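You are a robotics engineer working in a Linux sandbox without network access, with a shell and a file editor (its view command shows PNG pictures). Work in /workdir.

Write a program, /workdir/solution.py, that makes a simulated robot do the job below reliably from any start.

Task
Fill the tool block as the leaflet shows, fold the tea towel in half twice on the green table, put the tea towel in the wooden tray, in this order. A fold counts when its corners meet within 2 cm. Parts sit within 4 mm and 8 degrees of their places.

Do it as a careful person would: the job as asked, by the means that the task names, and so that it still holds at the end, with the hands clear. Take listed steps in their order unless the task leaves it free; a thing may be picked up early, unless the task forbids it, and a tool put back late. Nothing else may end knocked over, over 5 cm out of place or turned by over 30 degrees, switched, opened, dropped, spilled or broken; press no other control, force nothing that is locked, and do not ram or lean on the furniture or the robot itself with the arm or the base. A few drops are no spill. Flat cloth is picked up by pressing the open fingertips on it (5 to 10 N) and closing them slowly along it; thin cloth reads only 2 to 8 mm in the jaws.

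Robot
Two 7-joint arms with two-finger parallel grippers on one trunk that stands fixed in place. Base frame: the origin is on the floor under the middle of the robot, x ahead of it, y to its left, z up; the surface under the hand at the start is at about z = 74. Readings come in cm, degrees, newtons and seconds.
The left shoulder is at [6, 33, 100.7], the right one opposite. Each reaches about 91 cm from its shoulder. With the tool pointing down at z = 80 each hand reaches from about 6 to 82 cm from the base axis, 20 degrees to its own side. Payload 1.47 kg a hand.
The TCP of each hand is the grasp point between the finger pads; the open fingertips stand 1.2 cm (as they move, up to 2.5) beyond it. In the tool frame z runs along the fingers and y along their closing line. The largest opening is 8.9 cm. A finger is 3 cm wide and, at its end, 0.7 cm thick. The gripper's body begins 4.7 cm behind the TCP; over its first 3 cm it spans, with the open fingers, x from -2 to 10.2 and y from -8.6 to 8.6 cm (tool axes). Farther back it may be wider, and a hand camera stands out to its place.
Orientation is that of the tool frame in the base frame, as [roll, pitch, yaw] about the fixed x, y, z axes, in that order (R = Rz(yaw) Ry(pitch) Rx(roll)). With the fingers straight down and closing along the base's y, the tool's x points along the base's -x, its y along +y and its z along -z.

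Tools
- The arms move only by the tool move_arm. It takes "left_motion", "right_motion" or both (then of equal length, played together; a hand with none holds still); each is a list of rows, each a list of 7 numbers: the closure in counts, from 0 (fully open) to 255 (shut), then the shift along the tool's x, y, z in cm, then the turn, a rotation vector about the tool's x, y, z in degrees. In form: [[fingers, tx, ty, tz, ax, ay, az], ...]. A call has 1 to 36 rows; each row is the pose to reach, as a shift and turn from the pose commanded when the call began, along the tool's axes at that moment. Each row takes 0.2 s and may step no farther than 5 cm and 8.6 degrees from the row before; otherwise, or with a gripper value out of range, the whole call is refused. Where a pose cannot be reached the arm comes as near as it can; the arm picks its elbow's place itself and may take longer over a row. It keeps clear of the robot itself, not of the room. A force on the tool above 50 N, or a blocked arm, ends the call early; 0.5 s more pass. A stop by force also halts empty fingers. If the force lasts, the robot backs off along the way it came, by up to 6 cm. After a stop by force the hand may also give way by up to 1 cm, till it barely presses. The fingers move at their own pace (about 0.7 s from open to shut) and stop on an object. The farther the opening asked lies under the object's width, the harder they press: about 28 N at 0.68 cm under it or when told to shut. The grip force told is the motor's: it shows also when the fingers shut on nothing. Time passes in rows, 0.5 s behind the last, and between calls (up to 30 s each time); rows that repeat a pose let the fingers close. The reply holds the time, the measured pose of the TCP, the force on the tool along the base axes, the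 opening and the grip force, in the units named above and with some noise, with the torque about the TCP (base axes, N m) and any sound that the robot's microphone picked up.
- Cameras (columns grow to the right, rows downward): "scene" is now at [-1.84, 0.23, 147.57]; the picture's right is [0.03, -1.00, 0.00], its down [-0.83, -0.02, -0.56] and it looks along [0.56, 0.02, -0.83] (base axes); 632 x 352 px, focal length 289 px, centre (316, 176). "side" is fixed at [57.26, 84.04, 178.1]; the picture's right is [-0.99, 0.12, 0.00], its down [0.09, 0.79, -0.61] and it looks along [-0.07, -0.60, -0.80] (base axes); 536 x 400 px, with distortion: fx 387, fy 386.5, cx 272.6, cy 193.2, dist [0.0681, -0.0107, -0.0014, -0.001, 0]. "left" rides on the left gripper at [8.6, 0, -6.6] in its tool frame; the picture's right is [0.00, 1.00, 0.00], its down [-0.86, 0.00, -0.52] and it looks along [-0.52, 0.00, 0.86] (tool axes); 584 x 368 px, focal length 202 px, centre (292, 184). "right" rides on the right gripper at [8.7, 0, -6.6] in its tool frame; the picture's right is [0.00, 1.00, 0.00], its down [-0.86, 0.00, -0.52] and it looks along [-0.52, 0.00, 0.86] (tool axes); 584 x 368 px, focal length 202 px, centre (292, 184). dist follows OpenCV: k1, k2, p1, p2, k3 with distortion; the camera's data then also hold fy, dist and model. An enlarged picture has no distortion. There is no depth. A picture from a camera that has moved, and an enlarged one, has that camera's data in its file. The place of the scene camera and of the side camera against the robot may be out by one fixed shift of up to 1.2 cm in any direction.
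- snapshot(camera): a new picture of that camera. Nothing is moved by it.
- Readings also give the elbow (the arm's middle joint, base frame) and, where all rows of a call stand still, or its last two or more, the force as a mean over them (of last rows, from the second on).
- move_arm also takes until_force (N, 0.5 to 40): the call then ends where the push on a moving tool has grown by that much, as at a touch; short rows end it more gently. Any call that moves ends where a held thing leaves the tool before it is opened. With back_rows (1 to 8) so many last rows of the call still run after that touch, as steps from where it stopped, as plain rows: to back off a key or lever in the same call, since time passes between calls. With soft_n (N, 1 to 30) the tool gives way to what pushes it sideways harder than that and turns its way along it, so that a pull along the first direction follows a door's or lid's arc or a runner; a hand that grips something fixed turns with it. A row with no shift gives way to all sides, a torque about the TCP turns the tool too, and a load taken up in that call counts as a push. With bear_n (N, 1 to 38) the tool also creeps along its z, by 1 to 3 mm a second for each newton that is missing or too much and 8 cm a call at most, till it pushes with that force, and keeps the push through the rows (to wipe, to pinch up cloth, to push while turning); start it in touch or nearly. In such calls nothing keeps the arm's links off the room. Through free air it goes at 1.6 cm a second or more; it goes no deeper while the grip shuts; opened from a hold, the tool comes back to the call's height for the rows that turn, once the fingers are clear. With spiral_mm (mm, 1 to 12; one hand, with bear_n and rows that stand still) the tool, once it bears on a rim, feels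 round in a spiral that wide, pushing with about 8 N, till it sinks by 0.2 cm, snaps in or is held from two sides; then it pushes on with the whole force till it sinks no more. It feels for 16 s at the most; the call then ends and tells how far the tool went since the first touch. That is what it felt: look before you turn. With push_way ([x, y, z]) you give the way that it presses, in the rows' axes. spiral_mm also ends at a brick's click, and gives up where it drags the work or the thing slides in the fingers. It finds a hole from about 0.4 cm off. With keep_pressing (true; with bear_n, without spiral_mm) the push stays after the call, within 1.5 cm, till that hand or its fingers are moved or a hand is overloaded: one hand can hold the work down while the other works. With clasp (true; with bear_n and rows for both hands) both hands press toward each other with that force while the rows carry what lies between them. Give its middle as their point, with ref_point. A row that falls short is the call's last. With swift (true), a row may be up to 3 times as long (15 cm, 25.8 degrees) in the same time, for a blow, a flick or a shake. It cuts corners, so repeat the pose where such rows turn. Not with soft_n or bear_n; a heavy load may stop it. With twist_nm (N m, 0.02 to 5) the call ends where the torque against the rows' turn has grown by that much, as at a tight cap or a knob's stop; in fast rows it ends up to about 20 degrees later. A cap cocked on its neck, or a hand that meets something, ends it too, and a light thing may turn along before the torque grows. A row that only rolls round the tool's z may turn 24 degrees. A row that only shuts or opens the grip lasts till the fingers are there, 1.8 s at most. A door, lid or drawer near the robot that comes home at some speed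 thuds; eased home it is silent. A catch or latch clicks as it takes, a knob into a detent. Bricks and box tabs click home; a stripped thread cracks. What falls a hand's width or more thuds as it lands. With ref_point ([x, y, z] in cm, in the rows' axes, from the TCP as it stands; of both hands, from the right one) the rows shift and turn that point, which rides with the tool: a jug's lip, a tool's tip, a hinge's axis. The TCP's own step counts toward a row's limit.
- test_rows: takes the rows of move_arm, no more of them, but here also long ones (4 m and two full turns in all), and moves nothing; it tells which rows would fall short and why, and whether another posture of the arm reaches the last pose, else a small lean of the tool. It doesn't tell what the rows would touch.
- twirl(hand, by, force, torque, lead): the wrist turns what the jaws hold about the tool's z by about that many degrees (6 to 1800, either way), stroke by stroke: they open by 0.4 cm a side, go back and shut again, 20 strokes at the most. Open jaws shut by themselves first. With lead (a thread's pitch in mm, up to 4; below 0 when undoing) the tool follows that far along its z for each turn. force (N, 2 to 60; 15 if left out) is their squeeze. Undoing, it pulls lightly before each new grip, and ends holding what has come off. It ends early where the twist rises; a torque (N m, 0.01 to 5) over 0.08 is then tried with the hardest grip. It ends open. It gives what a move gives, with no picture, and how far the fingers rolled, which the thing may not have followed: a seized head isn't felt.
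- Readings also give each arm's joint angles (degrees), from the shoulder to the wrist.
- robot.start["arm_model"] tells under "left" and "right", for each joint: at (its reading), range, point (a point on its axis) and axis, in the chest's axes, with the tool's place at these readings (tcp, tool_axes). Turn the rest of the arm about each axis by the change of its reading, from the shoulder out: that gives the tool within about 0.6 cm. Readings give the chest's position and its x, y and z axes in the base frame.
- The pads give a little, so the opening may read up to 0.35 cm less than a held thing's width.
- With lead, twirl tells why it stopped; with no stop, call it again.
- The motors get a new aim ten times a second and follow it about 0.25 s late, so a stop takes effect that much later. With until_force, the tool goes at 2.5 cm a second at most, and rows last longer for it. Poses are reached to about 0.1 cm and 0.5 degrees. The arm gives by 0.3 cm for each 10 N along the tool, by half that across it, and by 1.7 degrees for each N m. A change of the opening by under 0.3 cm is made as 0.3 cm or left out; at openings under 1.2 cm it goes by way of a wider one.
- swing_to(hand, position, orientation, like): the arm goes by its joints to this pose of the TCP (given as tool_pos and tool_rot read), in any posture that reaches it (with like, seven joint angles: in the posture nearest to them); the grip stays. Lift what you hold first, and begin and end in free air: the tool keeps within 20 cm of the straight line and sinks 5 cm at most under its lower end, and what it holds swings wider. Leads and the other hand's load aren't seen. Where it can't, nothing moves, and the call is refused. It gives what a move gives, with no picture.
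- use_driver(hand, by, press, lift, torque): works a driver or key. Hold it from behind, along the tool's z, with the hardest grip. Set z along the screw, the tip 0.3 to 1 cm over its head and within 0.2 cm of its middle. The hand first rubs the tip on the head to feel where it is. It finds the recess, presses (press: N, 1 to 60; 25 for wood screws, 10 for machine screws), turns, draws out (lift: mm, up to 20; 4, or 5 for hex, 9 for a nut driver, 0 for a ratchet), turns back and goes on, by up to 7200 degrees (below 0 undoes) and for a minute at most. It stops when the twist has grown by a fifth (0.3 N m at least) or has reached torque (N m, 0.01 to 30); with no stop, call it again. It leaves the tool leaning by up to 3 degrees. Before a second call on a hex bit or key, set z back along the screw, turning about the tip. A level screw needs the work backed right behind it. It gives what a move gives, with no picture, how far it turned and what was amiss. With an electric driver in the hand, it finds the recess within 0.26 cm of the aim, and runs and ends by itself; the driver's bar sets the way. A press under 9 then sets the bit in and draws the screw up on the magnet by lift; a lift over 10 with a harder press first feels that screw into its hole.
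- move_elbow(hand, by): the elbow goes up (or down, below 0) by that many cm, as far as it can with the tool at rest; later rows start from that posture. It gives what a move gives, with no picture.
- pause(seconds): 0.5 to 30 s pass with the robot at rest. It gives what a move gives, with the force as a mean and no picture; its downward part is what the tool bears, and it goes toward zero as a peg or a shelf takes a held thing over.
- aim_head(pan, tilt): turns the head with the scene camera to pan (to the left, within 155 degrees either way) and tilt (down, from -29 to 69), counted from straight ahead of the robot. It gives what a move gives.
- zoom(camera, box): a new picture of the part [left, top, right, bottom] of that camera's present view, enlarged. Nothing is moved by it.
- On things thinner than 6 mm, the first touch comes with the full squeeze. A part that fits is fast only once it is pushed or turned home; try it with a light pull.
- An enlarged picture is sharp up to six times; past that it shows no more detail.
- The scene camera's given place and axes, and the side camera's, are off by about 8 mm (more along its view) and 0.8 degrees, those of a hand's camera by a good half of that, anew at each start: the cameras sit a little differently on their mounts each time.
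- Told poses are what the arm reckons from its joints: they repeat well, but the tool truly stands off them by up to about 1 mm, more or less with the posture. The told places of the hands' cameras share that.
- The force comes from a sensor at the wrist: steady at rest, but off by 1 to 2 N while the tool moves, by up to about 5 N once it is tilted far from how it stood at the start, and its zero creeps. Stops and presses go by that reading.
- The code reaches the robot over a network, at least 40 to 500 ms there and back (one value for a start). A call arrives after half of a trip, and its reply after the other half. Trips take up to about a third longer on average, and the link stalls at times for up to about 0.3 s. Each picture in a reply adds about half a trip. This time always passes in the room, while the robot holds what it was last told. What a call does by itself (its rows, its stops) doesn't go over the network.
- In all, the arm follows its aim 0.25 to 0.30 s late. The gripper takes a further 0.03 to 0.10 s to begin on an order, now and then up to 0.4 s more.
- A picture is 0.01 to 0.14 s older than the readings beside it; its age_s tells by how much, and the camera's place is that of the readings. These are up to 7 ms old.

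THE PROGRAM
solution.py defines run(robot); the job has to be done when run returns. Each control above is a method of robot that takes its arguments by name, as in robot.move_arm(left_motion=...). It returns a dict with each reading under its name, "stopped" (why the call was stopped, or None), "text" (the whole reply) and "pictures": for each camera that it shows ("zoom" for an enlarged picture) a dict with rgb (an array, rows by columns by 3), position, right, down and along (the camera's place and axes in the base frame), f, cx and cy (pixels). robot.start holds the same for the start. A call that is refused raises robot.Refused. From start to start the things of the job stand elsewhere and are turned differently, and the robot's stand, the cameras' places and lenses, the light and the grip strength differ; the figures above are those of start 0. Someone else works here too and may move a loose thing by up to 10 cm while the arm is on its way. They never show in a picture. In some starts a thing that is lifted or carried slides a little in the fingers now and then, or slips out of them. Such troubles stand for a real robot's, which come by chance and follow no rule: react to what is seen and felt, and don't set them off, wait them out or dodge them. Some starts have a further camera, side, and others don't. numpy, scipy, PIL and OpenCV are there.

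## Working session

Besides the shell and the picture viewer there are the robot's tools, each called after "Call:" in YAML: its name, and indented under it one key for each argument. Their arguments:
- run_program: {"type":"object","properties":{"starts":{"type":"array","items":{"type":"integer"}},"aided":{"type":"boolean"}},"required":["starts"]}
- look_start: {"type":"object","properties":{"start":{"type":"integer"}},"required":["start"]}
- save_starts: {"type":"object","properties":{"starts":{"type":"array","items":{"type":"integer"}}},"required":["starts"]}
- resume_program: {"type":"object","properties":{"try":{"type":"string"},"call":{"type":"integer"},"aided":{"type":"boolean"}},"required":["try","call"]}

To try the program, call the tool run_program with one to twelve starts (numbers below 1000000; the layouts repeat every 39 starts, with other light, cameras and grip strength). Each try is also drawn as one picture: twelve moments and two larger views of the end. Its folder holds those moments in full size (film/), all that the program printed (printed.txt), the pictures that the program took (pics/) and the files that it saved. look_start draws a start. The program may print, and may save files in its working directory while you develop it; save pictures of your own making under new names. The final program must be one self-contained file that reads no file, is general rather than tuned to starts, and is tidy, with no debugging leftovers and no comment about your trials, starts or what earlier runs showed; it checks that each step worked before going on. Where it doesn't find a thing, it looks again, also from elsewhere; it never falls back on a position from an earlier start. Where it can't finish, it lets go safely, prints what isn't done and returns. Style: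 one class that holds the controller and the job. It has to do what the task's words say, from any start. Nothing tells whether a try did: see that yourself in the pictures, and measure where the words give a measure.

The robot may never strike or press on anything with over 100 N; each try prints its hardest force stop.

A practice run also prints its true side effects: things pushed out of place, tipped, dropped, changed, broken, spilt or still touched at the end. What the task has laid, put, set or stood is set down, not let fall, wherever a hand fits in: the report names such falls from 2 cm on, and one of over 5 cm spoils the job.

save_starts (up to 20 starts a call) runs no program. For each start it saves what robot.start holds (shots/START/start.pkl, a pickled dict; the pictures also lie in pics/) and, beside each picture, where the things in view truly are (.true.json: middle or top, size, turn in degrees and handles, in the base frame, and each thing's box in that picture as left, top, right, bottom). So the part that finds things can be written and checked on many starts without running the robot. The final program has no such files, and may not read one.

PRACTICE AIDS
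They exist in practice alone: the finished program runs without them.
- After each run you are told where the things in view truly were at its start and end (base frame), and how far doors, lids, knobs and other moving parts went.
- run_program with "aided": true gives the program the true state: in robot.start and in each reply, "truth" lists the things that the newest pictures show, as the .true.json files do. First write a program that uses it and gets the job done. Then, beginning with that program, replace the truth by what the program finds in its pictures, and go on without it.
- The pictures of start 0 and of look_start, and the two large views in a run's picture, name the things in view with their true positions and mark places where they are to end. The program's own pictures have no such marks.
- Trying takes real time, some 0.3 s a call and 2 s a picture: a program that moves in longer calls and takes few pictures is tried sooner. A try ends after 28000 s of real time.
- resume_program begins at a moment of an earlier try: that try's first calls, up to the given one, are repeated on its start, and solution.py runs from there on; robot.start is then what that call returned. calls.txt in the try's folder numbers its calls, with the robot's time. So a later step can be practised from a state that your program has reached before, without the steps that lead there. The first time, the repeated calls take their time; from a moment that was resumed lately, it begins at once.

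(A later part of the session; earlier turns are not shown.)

View /workdir/view/a.png

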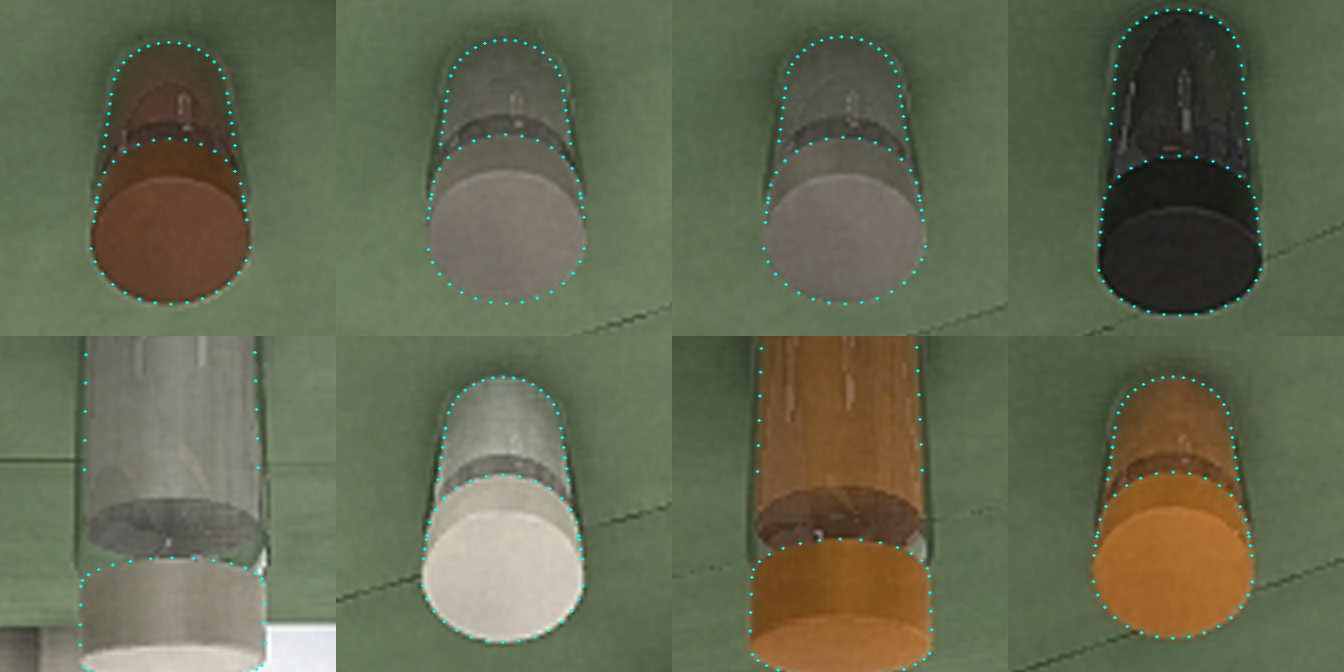

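```bash
cd /workdir && wc -l src/*.py dev/*.py && cat src/a_head.py src/b_geo.py
```

```text
    76 src/a_head.py
   322 src/b_geo.py
   242 src/c_find.py
   183 src/d_arm.py
   573 src/e_job.py
     4 src/z_tail.py
    49 dev/base.py
     7 dev/build.py
    31 dev/bundle.py
    39 dev/col.py
    87 dev/dbg.py
    45 dev/evalfind.py
    75 dev/exp_tool.py
    26 dev/fing.py
    45 dev/fing2.py
    29 dev/kin.py
    76 dev/mock.py
    15 dev/mont.py
    30 dev/rec.py
    20 dev/stats.py
    17 dev/t1.py
    16 dev/t2.py
    23 dev/t3.py
    19 dev/v1.py
    16 dev/v2.py
    19 dev/v3.py
    15 dev/v4.py
    12 dev/x_lim.py
  2111 total
"""Fill the tool block, fold the tea towel twice and lay it in the wooden tray.

Lengths are in cm and angles in degrees (joint angles in radians). Places are in the base frame,
unless they are said to be in the hand's frame or in a thing's own. A hand pose is a pair
(position, rotation matrix); the pose of a thing that stands on the table is (x, y, yaw).
"""
from functools import lru_cache, partial
from itertools import compress, islice, product
from types import SimpleNamespace as Record

import cv2
import numpy as np
from scipy import ndimage
from scipy.optimize import least_squares
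from scipy.spatial.transform import Rotation

X, Y, Z = np.eye(3)
DOWN = np.diag([-1.0, 1.0, -1.0])
HANDS = ("left", "right")
OTHER = {"left": "right", "right": "left"}
FULL_OPENING = 8.9
LIFT = 2.5
LINK_RADIUS = 7.0
STRETCHED = np.radians(36)
TABLE = 74.0
TABLE_SIZE = (78.0, 118.0)

# The leaflet: each part goes into the hole with the ring of its own colour. First the tools,
# handle down and flat heads in line with the row, then the vials, cap up.
TOOLS = {"red": "spade", "blue": "rake", "yellow": "tamper", "purple": "brush", "pink": "dibber"}
VIALS = {"grey": "gravel vial", "orange": "sand vial", "black": "charcoal vial",
         "white": "chalk vial", "brown": "bark vial"}
NAMES = {**TOOLS, **VIALS}
FLAT_HEADS = ("red", "blue", "purple")
TOOL = Record(radius=0.75, length=15.2, handle=8.5, hole_depth=3.2, ring=1.385, row=2.65,
              hover=5.0, release=1.3)
VIAL = Record(radius=1.5, length=6.0, cap_radius=1.35, cap=1.2, hole_depth=1.6, ring=2.09, row=-1.75,
              hover=5.5, release=0.55)
KIND = {**dict.fromkeys(TOOLS, TOOL), **dict.fromkeys(VIALS, VIAL)}
BLOCK_SIZE = np.array([24.0, 9.2, 4.0])
HOLES = {colour: np.array([4.7 * (i % 5 - 2), kind.row, BLOCK_SIZE[2]])
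         for i, (colour, kind) in enumerate(KIND.items())}
LEAFLET_SIZE = np.array([19.3, 42.0, 26.5])
TRAY_SIZE = np.array([26.0, 20.0, 2.8])
TRAY_FLOOR = 0.5
TOWEL_SIZE = np.array([40.3, 28.1])

# Places from which a hand looks over the table: x, y, height above the table and yaw.
VIEWPOINTS = (("left", 42, 32, 28, 10), ("right", 38, -28, 32, -5), ("left", 56, 8, 26, -5),
              ("right", 56, -18, 26, 0), ("left", 36, 4, 34, -10), ("left", 56, 46, 26, 25),
              ("right", 54, -36, 26, -30), ("right", 66, -8, 24, 5), ("left", 40, 20, 24, 90),
              ("right", 42, -8, 24, -90), ("left", 44, 40, 24, 170), ("right", 44, -20, 24, -170))

# Colours, with the table's green as the white balance: hue (None for greys) and its tolerance,
# range of saturation, range of log brightness against the table nearby.
COLOURS = {
    "green": (-131, 30, (0.13, 0.6), (-1.2, 0.6)),
    "red": (-5, 15, (0.44, 3.0), (-1.8, 0.7)),
    "blue": (126, 22, (0.28, 3.0), (-1.8, 0.8)),
    "yellow": (-79, 9, (0.50, 3.0), (-1.0, 0.9)),
    "purple": (62, 19, (0.28, 3.0), (-1.8, 0.8)),
    "pink": (25, 15, (0.22, 0.9), (-0.9, 1.0)),
    "orange": (-61, 10, (0.50, 1.8), (-0.6, 0.8)),
    "brown": (-36, 16, (0.20, 0.9), (-1.4, 0.08)),
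    "grey": (None, 0, (-1, 0.11), (-0.25, 0.48)),
    "white": (None, 0, (-1, 0.11), (0.48, 2.0)),
    "black": (None, 0, (-1, 0.16), (-4.0, -0.25)),
    "wood": (-55, 14, (0.24, 0.9), (-1.3, 0.7)),
    "paper": (None, 0, (-1, 0.15), (0.0, 2.0)),
    "stripe": (-6, 26, (0.08, 1.0), (-0.6, 1.0)),
}
NEUTRAL = np.array([0.19, 0.22], np.float32)

# Views from above share one grid over everything within reach: rows along x, columns along y.
CELL = 0.25
GRID = np.stack(np.meshgrid(np.arange(15, 115, CELL), np.arange(-85, 75, CELL), indexing="ij"), axis=-1)


# ------------------------------------------------------------------------------------- geometry

def unit(v):
    v = np.asarray(v, float)
    return v / (np.linalg.norm(v, axis=-1, keepdims=True) + 1e-12)


def norm(v):
    return float(np.linalg.norm(v))


def turn(axis, degrees):
    return Rotation.from_rotvec(unit(axis) * np.radians(degrees)).as_matrix()


def turn_between(a, b):
    """The rotation vector (radians, base axes) that takes orientation a to b."""
    return cv2.Rodrigues(b @ a.T)[0].ravel()


def heading(v):
    return float(np.degrees(np.arctan2(v[1], v[0])))


def wrap(angle, period=360):
    return (angle + period / 2) % period - period / 2


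def hand_axes(yaw, lean=0.0):
    """Fingers down; at yaw 0 the camera is on the robot's side, and the wrist leans its way."""
    return turn(Z, yaw) @ turn(Y, -lean) @ DOWN


def shifted(pose, shift):
    return pose[0] + shift, pose[1]


def between(a, b, step, degrees, count=None):
    """Poses on the straight way from a (left out) to b."""
    spin = turn_between(a[1], b[1])
    count = count or int(max(norm(b[0] - a[0]) / step, np.degrees(norm(spin)) / degrees)) + 1
    return [(a[0] + (b[0] - a[0]) * t, cv2.Rodrigues(spin * t)[0] @ a[1])
            for t in np.arange(1, count + 1) / count]


def place(pose, own):
    """Points of a thing that stands on the table, from its own frame to the base frame."""
    return np.asarray(own, float) @ turn(Z, pose[2]).T + [pose[0], pose[1], TABLE]


def within_footprint(pose, size, points, margin=0.0):
    own = (np.asarray(points)[..., :2] - pose[:2]) @ turn(Z, pose[2])[:2, :2]
    return (abs(own) < size[:2] / 2 + margin).all(axis=-1)


def box_corners(size):
    return np.array(list(product((-0.5, 0.5), (-0.5, 0.5), (0, 1)))) * size


def solid(centre, axes, half, margin=0.0, round_=False):
    """An obstacle: a box, or a cylinder about its third axis."""
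    return Record(centre=np.asarray(centre, float), axes=axes, half=np.asarray(half, float),
                  margin=margin, round=round_, extent=norm(half) + margin)


def distance_to(body, points):
    own = abs((points - body.centre) @ body.axes)
    if body.round:
        out = np.stack([np.hypot(own[..., 0], own[..., 1]), own[..., 2]], axis=-1) - body.half[1:]
    else:
        out = own - body.half
    return np.linalg.norm(np.maximum(out, 0), axis=-1) + np.minimum(out.max(axis=-1), 0) - body.margin


def frame_along(axis):
    """Axes whose third is the given one and whose first is level."""
    flat = unit(np.cross(axis, Z)) if abs(axis[2]) < 0.99 else unit(np.cross(Y, axis))
    return np.stack([flat, np.cross(axis, flat), axis], axis=1)


def part_solids(colour, foot, frame, margin=0.0):
    kind, axis = KIND[colour], frame[:, 2]
    if kind is VIAL:
        spans = [(0, kind.length - kind.cap, kind.radius, None), (0, kind.length, kind.cap_radius, None)]
    else:
        head = (1.2, 0.35) if colour in FLAT_HEADS else (0.7, None)
        spans = [(0, kind.handle, kind.radius, None), (kind.handle, 12, 0.4, None), (11.6, kind.length, *head)]
    return [solid(foot + axis * (a + b) / 2, frame, (r, thick or r, (b - a) / 2), margin, thick is None)
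            for a, b, r, thick in spans]


def fingertip(width):
    """How far the fingertips stand beyond the TCP at this opening."""
    return np.sqrt(5.5 ** 2 - (np.clip(width, 0, FULL_OPENING) / 2 - 0.85) ** 2) - 3.02


@lru_cache(maxsize=None)
def hand_pieces(width):
    """Points on the hand's convex pieces, in its own frame; the last three are its camera."""
    t, w = fingertip(width), width / 2
    wide, bend = 5.5 + 0.35 * width, t - 7 - 0.11 * width
    finger = [((-1.55, 1.55, w, w + 0.7, t), (-1.6, 1.6, w, w + 0.7, t - 4.3)),
              ((-1.0, 1.0, w + 0.7, w + 1.3, t - 0.9), (-1.0, 1.0, w + 0.7, w + 1.3, t - 4.3)),
              ((-1.5, 1.5, w + 0.5, w + 1.7, t - 3.7), (-1.5, 1.5, w + 0.5, w + 2.0, t - 5.1)),
              ((-1.5, 1.5, w + 0.5, w + 2.0, t - 5.1), (-1.5, 1.5, 1.3, 2.7, -7.6)),
              ((-0.7, 0.7, w + 0.8, w + 2.0, t - 4.1), (-0.7, 0.7, wide - 1.8, wide, bend)),
              ((-0.7, 0.7, wide - 1.8, wide, bend), (-0.7, 0.7, 3.0, 5.2, -9.0))]
    shapes = [[(x0, x1, side * y0, side * y1, z) for x0, x1, y0, y1, z in piece]
              for side in (-1, 1) for piece in finger]
    shapes += [((-2.4, 2.4, -5.2, 5.2, -4.7), (-3.7, 3.7, -5.0, 5.0, -15.0)),
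               ((-3.8, 3.8, -5.3, 5.3, -15.0), (-3.8, 3.8, -5.3, 5.3, -18.0)),
               ((9.0, 10.2, -1.5, 1.5, -6.1), (7.2, 11.2, -1.5, 1.5, -8.0)),
               ((7.2, 11.2, -1.5, 1.5, -8.0), (8.2, 9.4, -1.5, 1.5, -10.1)),
               ((7.6, 9.2, -0.6, 0.6, -8.6), (2.8, 4.4, -0.6, 0.6, -12.3))]
    pieces = []
    for ends in shapes:
        corners = np.array([[[(x, y, e[4]) for x in e[:2]] for y in e[2:4]] for e in ends])
        counts = [int(np.linalg.norm(np.diff(corners, axis=k), axis=-1).max() / 0.9) + 2 for k in range(3)]
        points = ndimage.zoom(corners, [n / 2 for n in counts] + [1], order=1, mode="nearest")
        shell = np.ones(counts, bool)
        shell[1:-1, 1:-1, 1:-1] = False
        pieces.append(points[shell])
    return pieces


def finger_outline(width):
    """The edges of the fingertips that a hand's camera sees against the background."""
    t, rows = fingertip(width), []
    lines = (((1.0, 0, t), (-1.0, 0, t), (0, -1, 0), 10),
             ((-1.49, 0, t - 0.6), (-1.49, 0, t - 2.8), (0, -1, 0), 10),
             ((1.54, 0.7, t - 1.1), (1.54, 0.7, t - 0.5), (0, 1, 0), 6),
             ((1.54, 0.58, t - 0.1), (1.54, 0.38, t - 0.1), (1, 0, 1), 5))
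    for side, (a, b, out, count) in product((-1, 1), lines):
        for point in np.linspace(a, b, count) + Y * width / 2:
            rows.append(np.array([point, unit(np.subtract(b, a)), out]) * (1, side, 1))
    return np.moveaxis(rows, 1, 0)


def arc_outline(centre, frame, radius, angles, bulge=0.0):
    """Points, tangents and outward ways of an arc about the frame's third axis."""
    a = np.radians(angles)[:, None]
    out = np.cos(a) * frame[:, 0] + np.sin(a) * frame[:, 1]
    return np.array([centre + radius * out, np.cross(frame[:, 2], out), out + bulge * frame[:, 2]])


def cylinder_outline(eye, foot, axis, radius, length, sides, ends=(0.0, 0.0), span=70):
    """A cylinder's outline from eye: its sides at the given heights, then both its ends."""
    height = (eye - foot) @ axis
    toward = eye - foot - height * axis
    frame = np.stack([unit(toward), np.cross(axis, unit(toward)), axis], axis=1)
    graze = np.degrees(np.arccos(min(1.0, radius / max(norm(toward), 1e-6))))
    rim = arc_outline(foot, frame, radius, np.array([-graze, graze]))
    pieces = [np.array([rim[0] + s * axis, [axis, axis], rim[2]]) for s in sides]
    for level, way, chamfer in ((0.0, -1, ends[0]), (length, 1, ends[1])):
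        middle = 180 if (height - level) * way > 0 else 0
        angles = middle + np.linspace(-span, span, 15)
        pieces.append(arc_outline(foot + level * axis, frame, radius - chamfer, angles, way))
    return np.concatenate(pieces, axis=1)


# ------------------------------------------------------------------------------------- pictures

def develop(raw, eye, mount, balance=None):
    """A picture taken from eye, with its camera corrected by mount, and its hue, saturation and brightness."""
    axes = np.array([raw["right"], raw["down"], raw["along"]], float)
    pic = Record(origin=eye + mount[:3] @ axes, f=raw["f"], maps={}, views={},
                 axes=Rotation.from_rotvec(mount[3:], degrees=True).as_matrix() @ axes,
                 centre=np.array([raw["cx"], raw["cy"]]) - 0.5)
    pic.rgb = cv2.GaussianBlur(raw["rgb"].astype(np.float32), (0, 0), 0.6) + 2
    pic.free = np.ones(pic.rgb.shape[:2], np.float32)
    r, g, b = np.moveaxis(pic.rgb, 2, 0)
    green = (g > 1.08 * r) & (g > 1.12 * b) & (r > 0.7 * b) & (g > 35)
    if green.mean() > 0.05 or (balance is None and green.any()):
        balance = np.median(pic.rgb[green], axis=0)
    pic.balance = np.array([90.0, 105.0, 80.0]) if balance is None else balance
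    pic.log = np.log(pic.rgb / pic.balance).astype(np.float32)
    chroma = pic.log[..., [0, 2]] - pic.log[..., 1:2] - NEUTRAL
    pic.hue = np.degrees(np.arctan2(chroma[..., 1], chroma[..., 0]))
    pic.saturation = np.linalg.norm(chroma, axis=2)
    level = pic.log.mean(axis=2)
    lit = (green & (level > -0.7)).astype(np.float32)
    total, weight = (cv2.GaussianBlur(m[::8, ::8], (0, 0), min(pic.f / 70, 12)) for m in (level * lit, lit))
    pic.brightness = level - cv2.resize(total / (weight + 0.01), level.shape[::-1])
    return pic


def project(pic, points):
    d = (np.asarray(points, float) - pic.origin) @ pic.axes.T
    return pic.centre + pic.f * d[..., :2] / np.maximum(d[..., 2:], 0.01)


def sample(image, pixels):
    """Bilinear samples of an image at an array of pixel places; 0 outside it."""
    flat = np.clip(pixels.reshape(-1, 2), -9999, 9999).astype(np.float32)
    count = len(flat)
    flat = np.vstack([flat, np.zeros((1024 - count % 1024, 2), np.float32)]).reshape(-1, 1024, 2)
    out = cv2.remap(image, flat, None, cv2.INTER_LINEAR).reshape((-1,) + image.shape[2:])
    return out[:count].reshape(pixels.shape[:-1] + image.shape[2:])


def colour_map(pic, name):
    """How well each pixel matches a colour, from 0 to 1."""
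    def within(value, limits, soft):
        return np.clip(0.5 + np.minimum(value - limits[0], limits[1] - value) / soft, 0, 1)

    if name not in pic.maps:
        hue, spread, saturation, brightness = COLOURS[name]
        match = within(pic.saturation, saturation, 0.08) * within(pic.brightness, brightness, 0.2)
        if hue is not None:
            match *= within(wrap(pic.hue - hue), (-spread, spread), 0.6 * spread)
        pic.maps[name] = match.astype(np.float32)
    return pic.maps[name]


def silhouette(pic, points, grow=0.0):
    """The pixels that a convex body covers, grown by so many cm."""
    mask = np.zeros(pic.free.shape, np.uint8)
    depth = (points - pic.origin) @ pic.axes[2]
    if (depth > 1.5).sum() > 2:
        pixels = np.clip(project(pic, points[depth > 1.5]), -5000, 5000)
        hull = cv2.convexHull(np.round(pixels).astype(np.int32))
        cv2.fillConvexPoly(mask, hull, 1)
        cv2.polylines(mask, [hull], True, 1, int(min(2 * grow * pic.f / depth[depth > 1.5].mean(), 200)) + 1)
    return mask


def covered(pic, clouds, grow):
    """The same picture, with what convex bodies hide in it marked as not free."""
    free = pic.free.copy()
    for points in clouds:
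        free *= 1 - silhouette(pic, points, grow)
    return Record(**{**vars(pic), "free": free})


def top_view(pic, image, height):
    """An image of the picture's size, laid out on GRID as if it all were at one height."""
    if height not in pic.views:
        pic.views[height] = project(pic, np.dstack([GRID, np.full(GRID.shape[:2], TABLE + height)]))
    return sample(image, pic.views[height])


def blobs(mask, least_area):
    """The connected areas of a mask on GRID, largest first, each as its points."""
    count, labels, stats, _ = cv2.connectedComponentsWithStats(mask.astype(np.uint8))
    order = sorted(range(1, count), key=lambda k: -stats[k, 4])
    return [GRID[labels == k] for k in order if stats[k, 4] * CELL ** 2 >= least_area]


def bounding_box(points):
    """The least rectangle round the points: (x, y, heading of its long side), length, width."""
    (x, y), (a, b), angle = cv2.minAreaRect(points.astype(np.float32))
    return np.array([x, y, angle if a >= b else angle - 90]), max(a, b) + CELL, min(a, b) + CELL


def outline_pixels(pic, outline):
    """Where an outline's points lie in the picture, and the outward normals there."""
    points, tangents, outward = outline
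    pixels = project(pic, points)
    along = unit(project(pic, points + 0.01 * tangents) - pixels)
    normal = np.stack([-along[..., 1], along[..., 0]], axis=-1)
    sign = np.sign(((project(pic, points + 0.01 * outward) - pixels) * normal).sum(axis=-1))
    return pixels, normal * sign[..., None]


def fit_outline(pic, model, start, spread, reaches, inside, prior=None):
    """Fits the outline model(x) to the picture's edges, looking less far for them each round.

    inside(pixels) tells how much those pixels look like the thing, and x is expected within
    spread of the prior. Returns x and, for each of the outline's points, whether an edge is there.
    """
    x, spread = np.array(start, float), np.array(spread, float)
    prior = x.copy() if prior is None else prior
    for reach in reaches:
        outline = model(x)
        pixels, normal = outline_pixels(pic, outline)
        scale = pic.f / np.maximum((outline[0] - pic.origin) @ pic.axes[2], 1)
        half = np.maximum(reach * scale, 2.0)
        steps = np.linspace(-1, 1, int(np.clip(4 * half.max(), 9, 61))) * half[:, None]
        spots = pixels[:, None] + steps[..., None] * normal[:, None]
        side = normal[:, None] * np.clip(pic.f / 500, 0.8, 2.0)
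        slope, jump = (np.linalg.norm(sample(image, spots + side) - sample(image, spots - side), axis=2)
                       for image in (pic.rgb, pic.log))
        look = inside(spots - 2.2 * side) * (1 - 0.8 * inside(spots + 2.2 * side))
        free = np.minimum(sample(pic.free, spots + 3 * side), sample(pic.free, spots - 3 * side))
        score = slope * np.sqrt(look) * ((jump > 0.1) & (look > 0.25) & (free > 0.99))
        rows, best = np.arange(len(pixels)), np.clip(score.argmax(axis=1), 1, steps.shape[1] - 2)
        a, b, c = (slope[rows, best + k] for k in (-1, 0, 1))
        offset = np.clip(0.5 * (a - c) / np.minimum(a - 2 * b + c, -1e-6), -1.5, 1.5)
        edge = pixels + (steps[rows, best] + offset * (steps[:, 1] - steps[:, 0]))[:, None] * normal
        found, noise = score[rows, best] > 0, np.maximum(0.4, 0.12 * half)

        def misses(v):
            return ((project(pic, model(v)[0]) - edge) * normal).sum(axis=1) / noise

        def residuals(step):
            m = misses(x + step * spread)[found]
            return np.r_[np.sign(m) * np.sqrt(np.log1p(m ** 2)), (x - prior) / spread + step]

        x = x + spread * least_squares(residuals, np.zeros(len(x)), max_nfev=12).x
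    return x, found & (abs(misses(x)) * noise < np.maximum(2.5 * noise, 0.09 * scale))


def fit_mount(pic, hand_pose, width):
    """How the hand's camera sits off its told place, from the fingers in its picture."""
    own = finger_outline(width)
    outline = own @ hand_pose[1].T
    outline[0] += hand_pose[0]
    dark = np.clip((-0.3 - pic.log.mean(axis=2)) / 0.2, 0, 1) * (pic.saturation < 0.22)

    def model(x):
        spin = pic.axes.T @ Rotation.from_rotvec(x[3:], degrees=True).as_matrix() @ pic.axes
        return (outline[0] - pic.origin - x[:3] @ pic.axes) @ spin.T + pic.origin, outline[1], outline[2]

    shifts = np.array(list(product(*[np.arange(-r, r, 0.12) for r in (1.1, 1.1, 1.7)])))
    pixels = project(pic, outline[0] - (shifts @ pic.axes)[:, None])
    step = outline_pixels(pic, outline)[1] * pic.f / 80
    score = (sample(dark, pixels - step) - sample(dark, pixels + step)).mean(axis=1)
    x, found = fit_outline(pic, model, np.r_[shifts[score.argmax()], 0, 0, 0], (0.3, 0.3, 0.5, 0.08, 0.08, 0.3),
                           (0.2, 0.1, 0.05), lambda p: sample(dark, p), np.zeros(6))
    return x if score.max() > 0.55 and found.mean() > 0.65 else None
```

```bash
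cd /workdir && cat src/c_find.py
```

```text
# ------------------------------------------------------------------------------- finding things

def find_table(pic):
    """The table's near edge (x) and right edge (y); None for one that the picture doesn't show."""
    free = top_view(pic, pic.free, 0.0) > 0.99
    green = ndimage.binary_opening((top_view(pic, colour_map(pic, "green"), 0.0) > 0.5) & free, iterations=2)
    edges = []
    for axis, places in ((1, GRID[:, 0, 0]), (0, GRID[0, :, 1])):
        count, seen = green.sum(axis=axis), free.sum(axis=axis)
        first = int(np.argmax(count * CELL > 12))
        beyond = np.take(free, max(first - 8, 0), axis=1 - axis) & np.take(green, first + 2, axis=1 - axis, mode="clip")
        edges.append(places[first] - CELL / 2 if first > 8 and beyond.sum() * CELL > 8 else None)
    return edges


def leaflet_points():
    depth, width, height = LEAFLET_SIZE
    return np.array([(x * depth / 2, y * width / 2, (1 - abs(x)) * height) for x in (-1, 0, 1) for y in (-1, 1)])


def find_leaflet(pic, near_edge):
    """The pose of the leaflet, which stands like a roof, by the rim of its front."""
    depth, width, height = LEAFLET_SIZE

    def front(y, up):
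        return -depth / 2 * (1 - up / height), y, up

    across, ups = np.linspace(-20, 20, 13), np.linspace(1.5, 11, 6)
    inner = np.array([front(y, 0.5) for y in across] + [front(s * 20.6, z) for s in (-1, 1) for z in ups])
    outer = np.array([(-depth / 2 - 0.7, y, 0) for y in across] + [front(s * 21.6, z) for s in (-1, 1) for z in ups])
    paper = colour_map(pic, "paper")
    middle, best = np.array([near_edge + 54, 22, 0]), 0
    for spans, step, blur in (((22, 34, 30), (1.2, 1.5, 4), 0.8), ((1.6, 2.4, 5), (0.2, 0.3, 0.7), 0.2)):
        soft = cv2.GaussianBlur(paper, (0, 0), blur * pic.f / 50)
        xs, ys, yaws = (m + np.arange(-r, r + 0.01, s) for m, r, s in zip(middle, spans, step))
        spots, best = np.array(list(product(xs, ys, [0.0])))[:, None], -1
        for yaw in yaws:
            a, b = (project(pic, place((0, 0, yaw), own) + spots) for own in (inner, outer))
            seen = (sample(pic.free, a) > 0.99) & (sample(pic.free, b) > 0.99)
            score = ((sample(soft, a) - sample(soft, b)) * seen).mean(axis=1)
            if score.max() > best:
                best, middle = score.max(), np.r_[spots[score.argmax(), 0, :2], yaw]
    face = project(pic, place(middle, [front(y, z) for y in across for z in (2, 5, 8, 11)]))
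    seen = sample(pic.free, face) > 0.99
    if seen.sum() < 15 or sample(colour_map(pic, "green"), face)[seen].mean() > 0.15:
        return None, 0
    return (middle, best) if best > 0.3 else (None, 0)


def search_block(pic, allowed):
    """The rough pose of the block anywhere in the picture, by its rings."""
    wood = top_view(pic, colour_map(pic, "wood") * pic.free, BLOCK_SIZE[2])
    cells = np.argwhere(cv2.blur(wood, (28, 28))[::2, ::2] > 0.22) * 2
    cells = cells[allowed(GRID[tuple(cells.T)])]
    if not len(cells):
        return None
    responses = {}
    for colour in (*TOOLS, "white"):
        radius = np.hypot(*np.mgrid[-12:13, -12:13]) * CELL - (KIND[colour].ring - 0.25)
        ring, round_it = abs(radius) < 0.3, abs(radius - 0.85) < 0.3
        view = top_view(pic, colour_map(pic, colour) * pic.free, BLOCK_SIZE[2])
        response = cv2.filter2D(view, -1, ring / ring.sum() - round_it / round_it.sum())
        responses[colour] = ndimage.maximum_filter(np.clip(response, 0, 0.5), 3)
    best, pose = 0.9, None
    for yaw in range(0, 360, 3):
        score = 0
        for colour, response in responses.items():
            spots = cells + (turn(Z, yaw) @ HOLES[colour])[:2] / CELL
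            score = score + sample(response, spots[:, ::-1])
        if score.max() > best:
            best, pose = score.max(), np.r_[GRID[tuple(cells[score.argmax()])], yaw]
    return pose


def fit_block(pic, pose, reaches=(0.6, 0.3, 0.12, 0.06)):
    """The block's pose and its height error from its rings; None where too few of them fit."""
    angles = np.arange(0, 360, 10)
    own = np.concatenate([arc_outline(HOLES[c], np.eye(3), KIND[c].ring, angles) for c in KIND], axis=1)
    other = 0.5 * (1 - colour_map(pic, "wood")) * (1 - colour_map(pic, "green"))
    maps = [np.maximum(colour_map(pic, colour), other) for colour in KIND]

    def model(x):
        outline = own @ turn(Z, x[2]).T
        outline[0] += (x[0], x[1], TABLE + x[3])
        return outline

    def inside(pixels):
        return np.concatenate([sample(m, p) for m, p in zip(maps, np.split(pixels, len(maps)))])

    x, found = fit_outline(pic, model, np.r_[pose[:3], 0], (0.5, 0.5, 3, 0.15), reaches, inside)
    shown = sample(pic.free, project(pic, model(x)[0])) > 0.99
    rings = found.reshape(len(KIND), -1).sum(axis=1)
    band = [sample(colour_map(pic, c), project(pic, place(x, arc_outline(
        HOLES[c], np.eye(3), KIND[c].ring - 0.2, angles)[0]))).mean() for c in (*TOOLS, "white")]
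    good = (rings >= 12).sum() >= 3 and found.sum() > 0.3 * shown.sum() and sum(b > 0.2 for b in band) >= 2
    return x if good else None


def find_tray(pic, block):
    wood = top_view(pic, colour_map(pic, "wood") * pic.free, TRAY_SIZE[2] / 2) > 0.5
    if block is not None:
        wood &= ~within_footprint(block, BLOCK_SIZE, GRID, 2.0)
    for points in blobs(ndimage.binary_opening(ndimage.binary_closing(wood, iterations=2), iterations=5), 350):
        pose, length, width = bounding_box(points)
        if -1 < length - TRAY_SIZE[0] < 4 and -1 < width - TRAY_SIZE[1] < 4:
            return pose
    return None


def towel_points(pic, allowed, height=0.1):
    """The cells of GRID that the towel covers, known by its pale ground and red stripes."""
    stripes = top_view(pic, colour_map(pic, "stripe") * pic.free, height)
    cloth = (top_view(pic, colour_map(pic, "paper") * pic.free, height) + stripes > 0.5) & allowed(GRID)
    cloth = ndimage.binary_opening(ndimage.binary_fill_holes(ndimage.binary_closing(cloth)), iterations=7)
    for points in blobs(cloth, 150):
        cells = tuple(np.round((points - GRID[0, 0]) / CELL).astype(int).T)
        if 0.06 < stripes[cells].mean() < 0.7:
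            return points
    return None


def find_towel(pic, allowed):
    """The pose of the open towel, and how far what is seen of it falls short of its size."""
    points = towel_points(pic, allowed)
    if points is None:
        return None, 0
    pose, *size = bounding_box(points)
    return pose, 1 + abs(size - TOWEL_SIZE).sum()


def find_tool(pic, colour, allowed):
    """A lying tool as (foot, axis), from its handle and the stem that leaves it."""
    match = colour_map(pic, colour)
    mask = ndimage.binary_closing(top_view(pic, match * pic.free, TOOL.radius) > 0.4, iterations=2)
    for points in blobs(ndimage.binary_opening(mask), 6.0)[:6]:
        pose, length, width = bounding_box(points)
        if not (6.8 < length < 11.5 and 0.9 < width < 3.4 and allowed(pose[:2])):
            continue

        def handle(x):
            axis = turn(Z, x[2]) @ X
            return np.array([x[0], x[1], TABLE + TOOL.radius]) - axis * TOOL.handle / 2, axis

        def model(x):
            return cylinder_outline(pic.origin, *handle(x), TOOL.radius, TOOL.handle, np.linspace(0.5, 8, 16))

        x, found = fit_outline(pic, model, pose, (0.5, 0.5, 5), (0.6, 0.25, 0.1), lambda p: sample(match, p))
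        if found[:32].mean() < 0.5 or found[32:].mean() < 0.15:
            continue
        stems = []
        for yaw in (x[2], x[2] + 180):
            foot, axis = handle(np.r_[x[:2], yaw])
            line = foot + np.linspace(9.3, 11.2, 8)[:, None] * axis
            middle, left, right = (sample(pic.log, project(pic, line + k * np.cross(Z, axis))) for k in (0, -0.55, 0.55))
            contrast = np.minimum(np.linalg.norm(middle - left, axis=1), np.linalg.norm(middle - right, axis=1))
            head = project(pic, foot + np.linspace(12, 13.6, 5)[:, None] * axis)
            shown = sample(pic.free, project(pic, line)) > 0.99
            stems.append(np.median(contrast * shown) * (1.2 - sample(colour_map(pic, "green"), head).mean()))
        if max(stems) > 0.06 and max(stems) > 2 * min(stems):
            return handle(np.r_[x[:2], x[2] + 180 * np.argmax(stems)])
    return None


def cap_outline(eye, foot, axis):
    cap = foot + axis * (VIAL.length - VIAL.cap)
    return cylinder_outline(eye, cap, axis, VIAL.cap_radius, VIAL.cap, (0.3, 0.6, 0.9), span=85)


def find_vials(pic, colours, allowed, ground):
    """The feet of the standing vials of these colours; ground tells which pixels are open table."""
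    seen = []
    for colour in VIALS:
        match = colour_map(pic, colour) * pic.free
        view = cv2.blur(top_view(pic, match, VIAL.length), (7, 7))
        spots = GRID[view > 0.45]
        spots = spots[allowed(spots)]
        if not len(spots):
            continue
        feet = np.c_[spots, np.full(len(spots), TABLE)]
        away = unit((feet - pic.origin) * (1, 1, 0))
        frames = np.stack([away, np.cross(Z, away), np.tile(Z, (len(away), 1))], axis=1)

        def mean(image, own):
            return sample(image, project(pic, feet[:, None] + np.array(own, float) @ frames)).mean(axis=1)

        top = [(0, 0, 6), (1, 0, 6), (-1, 0, 6), (0, 1, 6), (0, -1, 6), (-1.35, 0, 5.4)]
        rim = [(2.0, 0, 6), (1.4, 1.4, 6), (1.4, -1.4, 6), (0, 2, 6), (0, -2, 6)]
        body = [(-1.3, y, z) for y in (-0.4, 0.4) for z in (0.8, 2, 3.2)]
        around = [(0, y, z) for y in (-2.2, 2.2) for z in (0.3, 3, 5.5)] + [(-2.4, y, 0) for y in (-1, 0, 1)]
        score = (mean(match, top) * (1 - 0.7 * mean(match, rim)) * (1 - 0.8 * mean(colour_map(pic, "green"), body))
                 * np.minimum(1, 0.1 + 1.5 * mean(ground, around)) * (1 - 0.7 * mean(match, around)))
        for _ in range(3):
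            best = score.argmax()
            if score[best] > 0.35:
                seen.append((score[best], colour, feet[best]))
            score[np.linalg.norm(feet - feet[best], axis=1) < 2.5] = 0
    found, taken = {}, []
    for _, colour, foot in sorted(seen, key=lambda item: -item[0]):
        if colour in found or any(norm(foot - other) < 2.5 for other in taken):
            continue
        like = np.maximum(colour_map(pic, colour), 0.6 * (1 - colour_map(pic, "green")))
        x, edges = fit_outline(pic, lambda x: cap_outline(pic.origin, np.r_[x, TABLE], Z), foot[:2],
                               (0.5, 0.5), (0.5, 0.2, 0.1), lambda p: sample(like, p))
        if edges[-15:].mean() > 0.55 and edges.mean() > 0.45:
            found[colour] = np.r_[x, TABLE]
            taken.append(found[colour])
    return {colour: foot for colour, foot in found.items() if colour in colours}


def shows_bare_table(pic, colour, foot, axis):
    """Whether the picture plainly shows the table where the part should be."""
    heights = (2, 4, 6) if KIND[colour] is TOOL else (4.9, 5.4, 5.9)
    pixels = project(pic, foot + np.outer(heights, axis))
    return sample(colour_map(pic, "green") * pic.free, pixels).min() > 0.7 and norm(foot - pic.origin) < 55


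def part_outline(eye, colour, foot, axis):
    if KIND[colour] is TOOL:
        return cylinder_outline(eye, foot, axis, TOOL.radius, TOOL.handle, np.linspace(0.4, 8, 20))
    filling = cylinder_outline(eye, foot + 0.2 * axis, axis, 1.3, 3.0, np.linspace(0.3, 2.7, 6))[:, :-15]
    return np.concatenate([filling, cap_outline(eye, foot, axis)], axis=1)


def fit_part(pic, colour, foot, axis, axes, spread):
    """The foot and axis of a part near the given ones, and the share of its outline that fits.

    The part may be shifted along the three axes and turned about the second, by about spread.
    """
    pivot = 6.8 if KIND[colour] is TOOL else 4.2
    match = colour_map(pic, colour)
    if KIND[colour] is VIAL:
        match = np.maximum(match, 0.5 * (1 - colour_map(pic, "green")))

    def pose(x):
        turned = turn(axes[:, 1], x[3]) @ axis
        return foot + axes @ x[:3] + pivot * (axis - turned), turned

    x, found = fit_outline(pic, lambda x: part_outline(pic.origin, colour, *pose(x)), np.zeros(4), spread,
                           (0.5, 0.25, 0.12, 0.06), lambda pixels: sample(match, pixels))
    return (*pose(x), found.mean())
```

```bash
cd /workdir && cat src/d_arm.py
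```

```text
# ------------------------------------------------------------------------------ arms and grasps

def arm_chain(start, hand):
    model, chest = start["arm_model"][hand], np.array(start["chest position"])
    axes = unit(model["axis"])
    cross = np.array([np.cross(np.eye(3), axis) for axis in axes])
    return Record(rest=np.radians(model["at"]), limits=np.radians(model["range"]), axes=axes, cross=cross,
                  cross2=cross @ cross, points=model["point"] + chest, tcp=model["tcp"] + chest,
                  tool=np.transpose(model["tool_axes"]), side=1 if hand == "left" else -1)


def forward(arm, joints):
    """For each row of joint angles: the TCP, the hand's axes, and each joint's place and axis."""
    change = (joints - arm.rest)[..., None, None]
    turns = np.eye(3) + np.sin(change) * arm.cross + (1 - np.cos(change)) * arm.cross2
    rotation, shift, points, axes = np.tile(np.eye(3), (len(joints), 1, 1)), 0, [], []
    for k in range(7):
        points.append(rotation @ arm.points[k] + shift)
        axes.append(rotation @ arm.axes[k])
        rotation = rotation @ turns[:, k]
        shift = points[-1] - rotation @ arm.points[k]
    return rotation @ arm.tcp + shift, rotation @ arm.tool, np.stack(points, 1), np.stack(axes, 1)


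def jacobian(tcp, points, axes):
    """How each joint moves the hand: shift (in units of 30 cm) and turn."""
    return np.concatenate([np.cross(axes, tcp[:, None] - points) / 30, axes], axis=2)


def inverse(arm, joints, pose, rounds):
    """Each row of joint angles brought to the pose by the least change, and whether it got there."""
    free = np.ones_like(joints)
    for _ in range(rounds):
        tcp, rotation, points, axes = forward(arm, joints)
        spin = Rotation.from_matrix(pose[1] @ rotation.transpose(0, 2, 1)).as_rotvec()
        error = np.hstack([(pose[0] - tcp) / 30, spin])
        slopes = jacobian(tcp, points, axes) * free[..., None]
        step = slopes @ np.linalg.solve(slopes.transpose(0, 2, 1) @ slopes + 1e-4 * np.eye(6), error[..., None])
        wanted = joints + step[..., 0] * 0.4 / np.maximum(abs(step).max(axis=1), 0.4)
        joints = np.clip(wanted, *arm.limits.T)
        free *= joints == wanted
    return joints, np.linalg.norm(error, axis=1) < 0.01


def ease(arm, path):
    """How well a joint path keeps off the joints' limits, stretched poses and a low elbow."""
    tcp, _, points, axes = forward(arm, path)
    room = np.degrees(np.minimum(path - arm.limits[:, 0], arm.limits[:, 1] - path).min())
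    weakest = np.linalg.svd(jacobian(tcp, points, axes), compute_uv=False).min()
    return min(room, 25) / 2 + 150 * min(weakest, 0.3) + (points[:, 3, 2] - points[:, 0, 2]).min()


def follow(arm, joints, poses):
    """The joint paths along the poses, from those rows of joint angles that can follow them."""
    paths = joints[:, None]
    for pose in dense(poses, 3, 6)[1:]:
        joints, good = inverse(arm, paths[:, -1], pose, 5)
        good &= abs(joints - paths[:, -1]).max(axis=1) < 0.9
        good &= joints[:, 3] > np.minimum(STRETCHED, paths[:, -1, 3] - 0.01)
        paths = np.concatenate([paths, joints[:, None]], axis=1)[good]
        if not len(paths):
            break
    return paths


def postures(arm, poses):
    """Joint paths along the poses, elbow up, from many first postures."""
    way = -arm.side * np.radians(heading(poses[0][0] - arm.points[0]))
    seeds = np.array([(way - swivel, -0.3, swivel, 1.8, wrist, 1.3, roll) for swivel, wrist, roll in
                      product(np.radians(np.arange(-90, 91, 30)), (-0.8, 0.8), (-2.2, 0, 2.2))])
    joints, good = inverse(arm, seeds, poses[0], 25)
    good &= joints[:, 3] > STRETCHED
    return follow(arm, joints[good], poses) if good.any() else []


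def link_points(arm, joints):
    """Points along the arm from the shoulder to the wrist, for each row of joint angles."""
    _, rotation, points, axes = forward(arm, joints)
    forearm = points[:, 4] + axes[:, 4] * ((points[:, 3] - points[:, 4]) * axes[:, 4]).sum(axis=1, keepdims=True)
    wrist = [points[:, 6] - back * rotation[:, :, 2] for back in (9.7, 5.0)]
    corners = [points[:, 1], points[:, 2], points[:, 3], forearm, points[:, 4], *wrist]
    return np.concatenate([np.linspace(a, b, n + 1, axis=1)[:, 1:] for a, b, n in
                           zip(corners, corners[1:], (4, 1, 1, 6, 2, 1))], axis=1)


def dense(poses, step, degrees):
    return [poses[0]] + [pose for a, b in zip(poses, poses[1:]) for pose in between(a, b, step, degrees)]


def clearance(clouds, bodies, enough=3.0):
    """The least distance from the bodies of point clouds, an array of (clouds, points, 3)."""
    middles = clouds.mean(axis=1)
    sizes = np.linalg.norm(clouds - middles[:, None], axis=2).max(axis=1)
    centres, extents = np.array([body.centre for body in bodies]), [body.extent for body in bodies]
    gaps = (np.linalg.norm(middles[:, None] - centres, axis=2) - sizes[:, None]).min(axis=0) - extents
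    for body in compress(bodies, gaps < enough):
        near = distance_to(body, middles) - sizes < enough
        if near.any():
            enough = min(enough, distance_to(body, clouds[near]).min())
    return enough


def hand_clearance(poses, width, bodies, load=None):
    """How clear of the bodies the hand stays on its way through the poses, with a load if given."""
    pieces = hand_pieces(round(width, 1))
    groups = [np.vstack([pieces[k] for k in group]) for group in ((0, 1, 2, 6, 7, 8), (3, 4, 5, 9, 10, 11), (12, 13), (14, 15, 16))]
    if load is not None:
        groups.append(part_points(load.colour, load.foot, load.axis))
    positions, axes = map(np.array, zip(*dense(poses, 1.0, 4)))
    least = 3.0
    for points in groups:
        least = clearance(positions[:, None] + points @ axes.transpose(0, 2, 1), bodies, least)
    return least


def part_points(colour, foot, axis):
    kind = KIND[colour]
    rim = arc_outline(foot, frame_along(axis), kind.radius, np.arange(0, 360, 45))[0]
    return np.vstack([rim + s * axis for s in np.linspace(0, kind.length, 12)])


def load_of(colour, pose, foot, axis):
    """A part as the hand at this pose holds it: its foot and axis in the hand's frame."""
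    return Record(colour=colour, foot=(foot - pose[0]) @ pose[1] * (1, 0, 1), axis=unit(axis @ pose[1] * (1, 0, 1)))


def upright_lean(load):
    return float(np.degrees(np.arctan2(-load.axis[0], -load.axis[2])))


def pose_for(load, foot, yaw, lean):
    """The hand's pose that has the load's foot at this place."""
    axes = hand_axes(yaw, lean)
    return foot - axes @ load.foot, axes


def grasp_pose(colour, foot, axis, yaw, lean):
    """The hand's pose that takes a part: a standing one by its upper half, a lying one from the table up."""
    kind, slant = KIND[colour], abs(np.sin(np.radians(lean)))
    if axis[2] > 0.7:
        tip = foot + axis * (3.4 if kind is VIAL else 5.8) + hand_axes(yaw) @ X * (0.0 if kind is VIAL else 0.3)
    else:
        tip = foot + axis * (3.3 if kind is VIAL else 5.8)
        tip[2] = TABLE + kind.radius - 0.62 * kind.radius / TOOL.radius + 1.6 * slant
    axes = hand_axes(yaw, lean)
    return tip - axes[:, 2] * fingertip(2 * kind.radius), axes


def grasp_angles(colour, axis, outward):
    """The (yaw, lean) pairs that can take a part, likeliest first; outward is its heading from the shoulder."""
    if axis[2] < 0.7:
        return [(heading(axis), lean) for lean in (-47, -52, -42, -35, 0, -20)] + [(heading(-axis), 0)]
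    leans = (0, 15, 30, 40, 48) if KIND[colour] is VIAL else (43,)
    pairs = product((0, -20, 20, -40, 40, -65, 65, -90, 90, -135, 135, 180), leans)
    return [(outward + aside, lean) for aside, lean in sorted(pairs, key=lambda p: abs(p[0]) + 1.5 * p[1])]


def free_routes(start, goal, width, bodies, load=None):
    """Ways between two poses, low and short ones first.

    They keep the hand well clear of the bodies, except on its way straight up and straight down.
    """
    def room(*poses):
        return hand_clearance(poses, width, bodies, load)

    leaving, arriving = (min(0.3, room(pose) - 0.15) for pose in (start, goal))
    if norm(start[0] - goal[0]) < 2.5 and room(start, goal) > min(leaving, arriving):
        yield [goal]
    lowest, inward = min(start[0][2], goal[0][2]), unit((35 - start[0][0], -start[0][1], 0))
    choices = product((0, 2, 4, 6.5, 9, 12, 16, 20, 25), ((0, 0), (7, 0), (15, 0), (0, 6)))
    for rise, (back, away) in sorted(choices, key=lambda c: c[0] + 0.8 * c[1][0] + 3 * c[1][1]):
        first, last = (shifted(pose, max(lowest + rise - pose[0][2], 0) * Z) for pose in (start, goal))
        first = shifted(first, away * inward)
        middle = shifted(between(first, last, 1, 1, 2)[0], -back * X)
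        if room(first, middle, last) > 1.2 and room(start, first) > leaving and room(last, goal) > arriving:
            yield [first, middle, last, goal]


def perch(pose):
    """A place in free air near the robot, from which the arm can change its posture."""
    return np.clip(pose[0], (36, -36, TABLE + 30), (50, 42, TABLE + 30)), pose[1]
```

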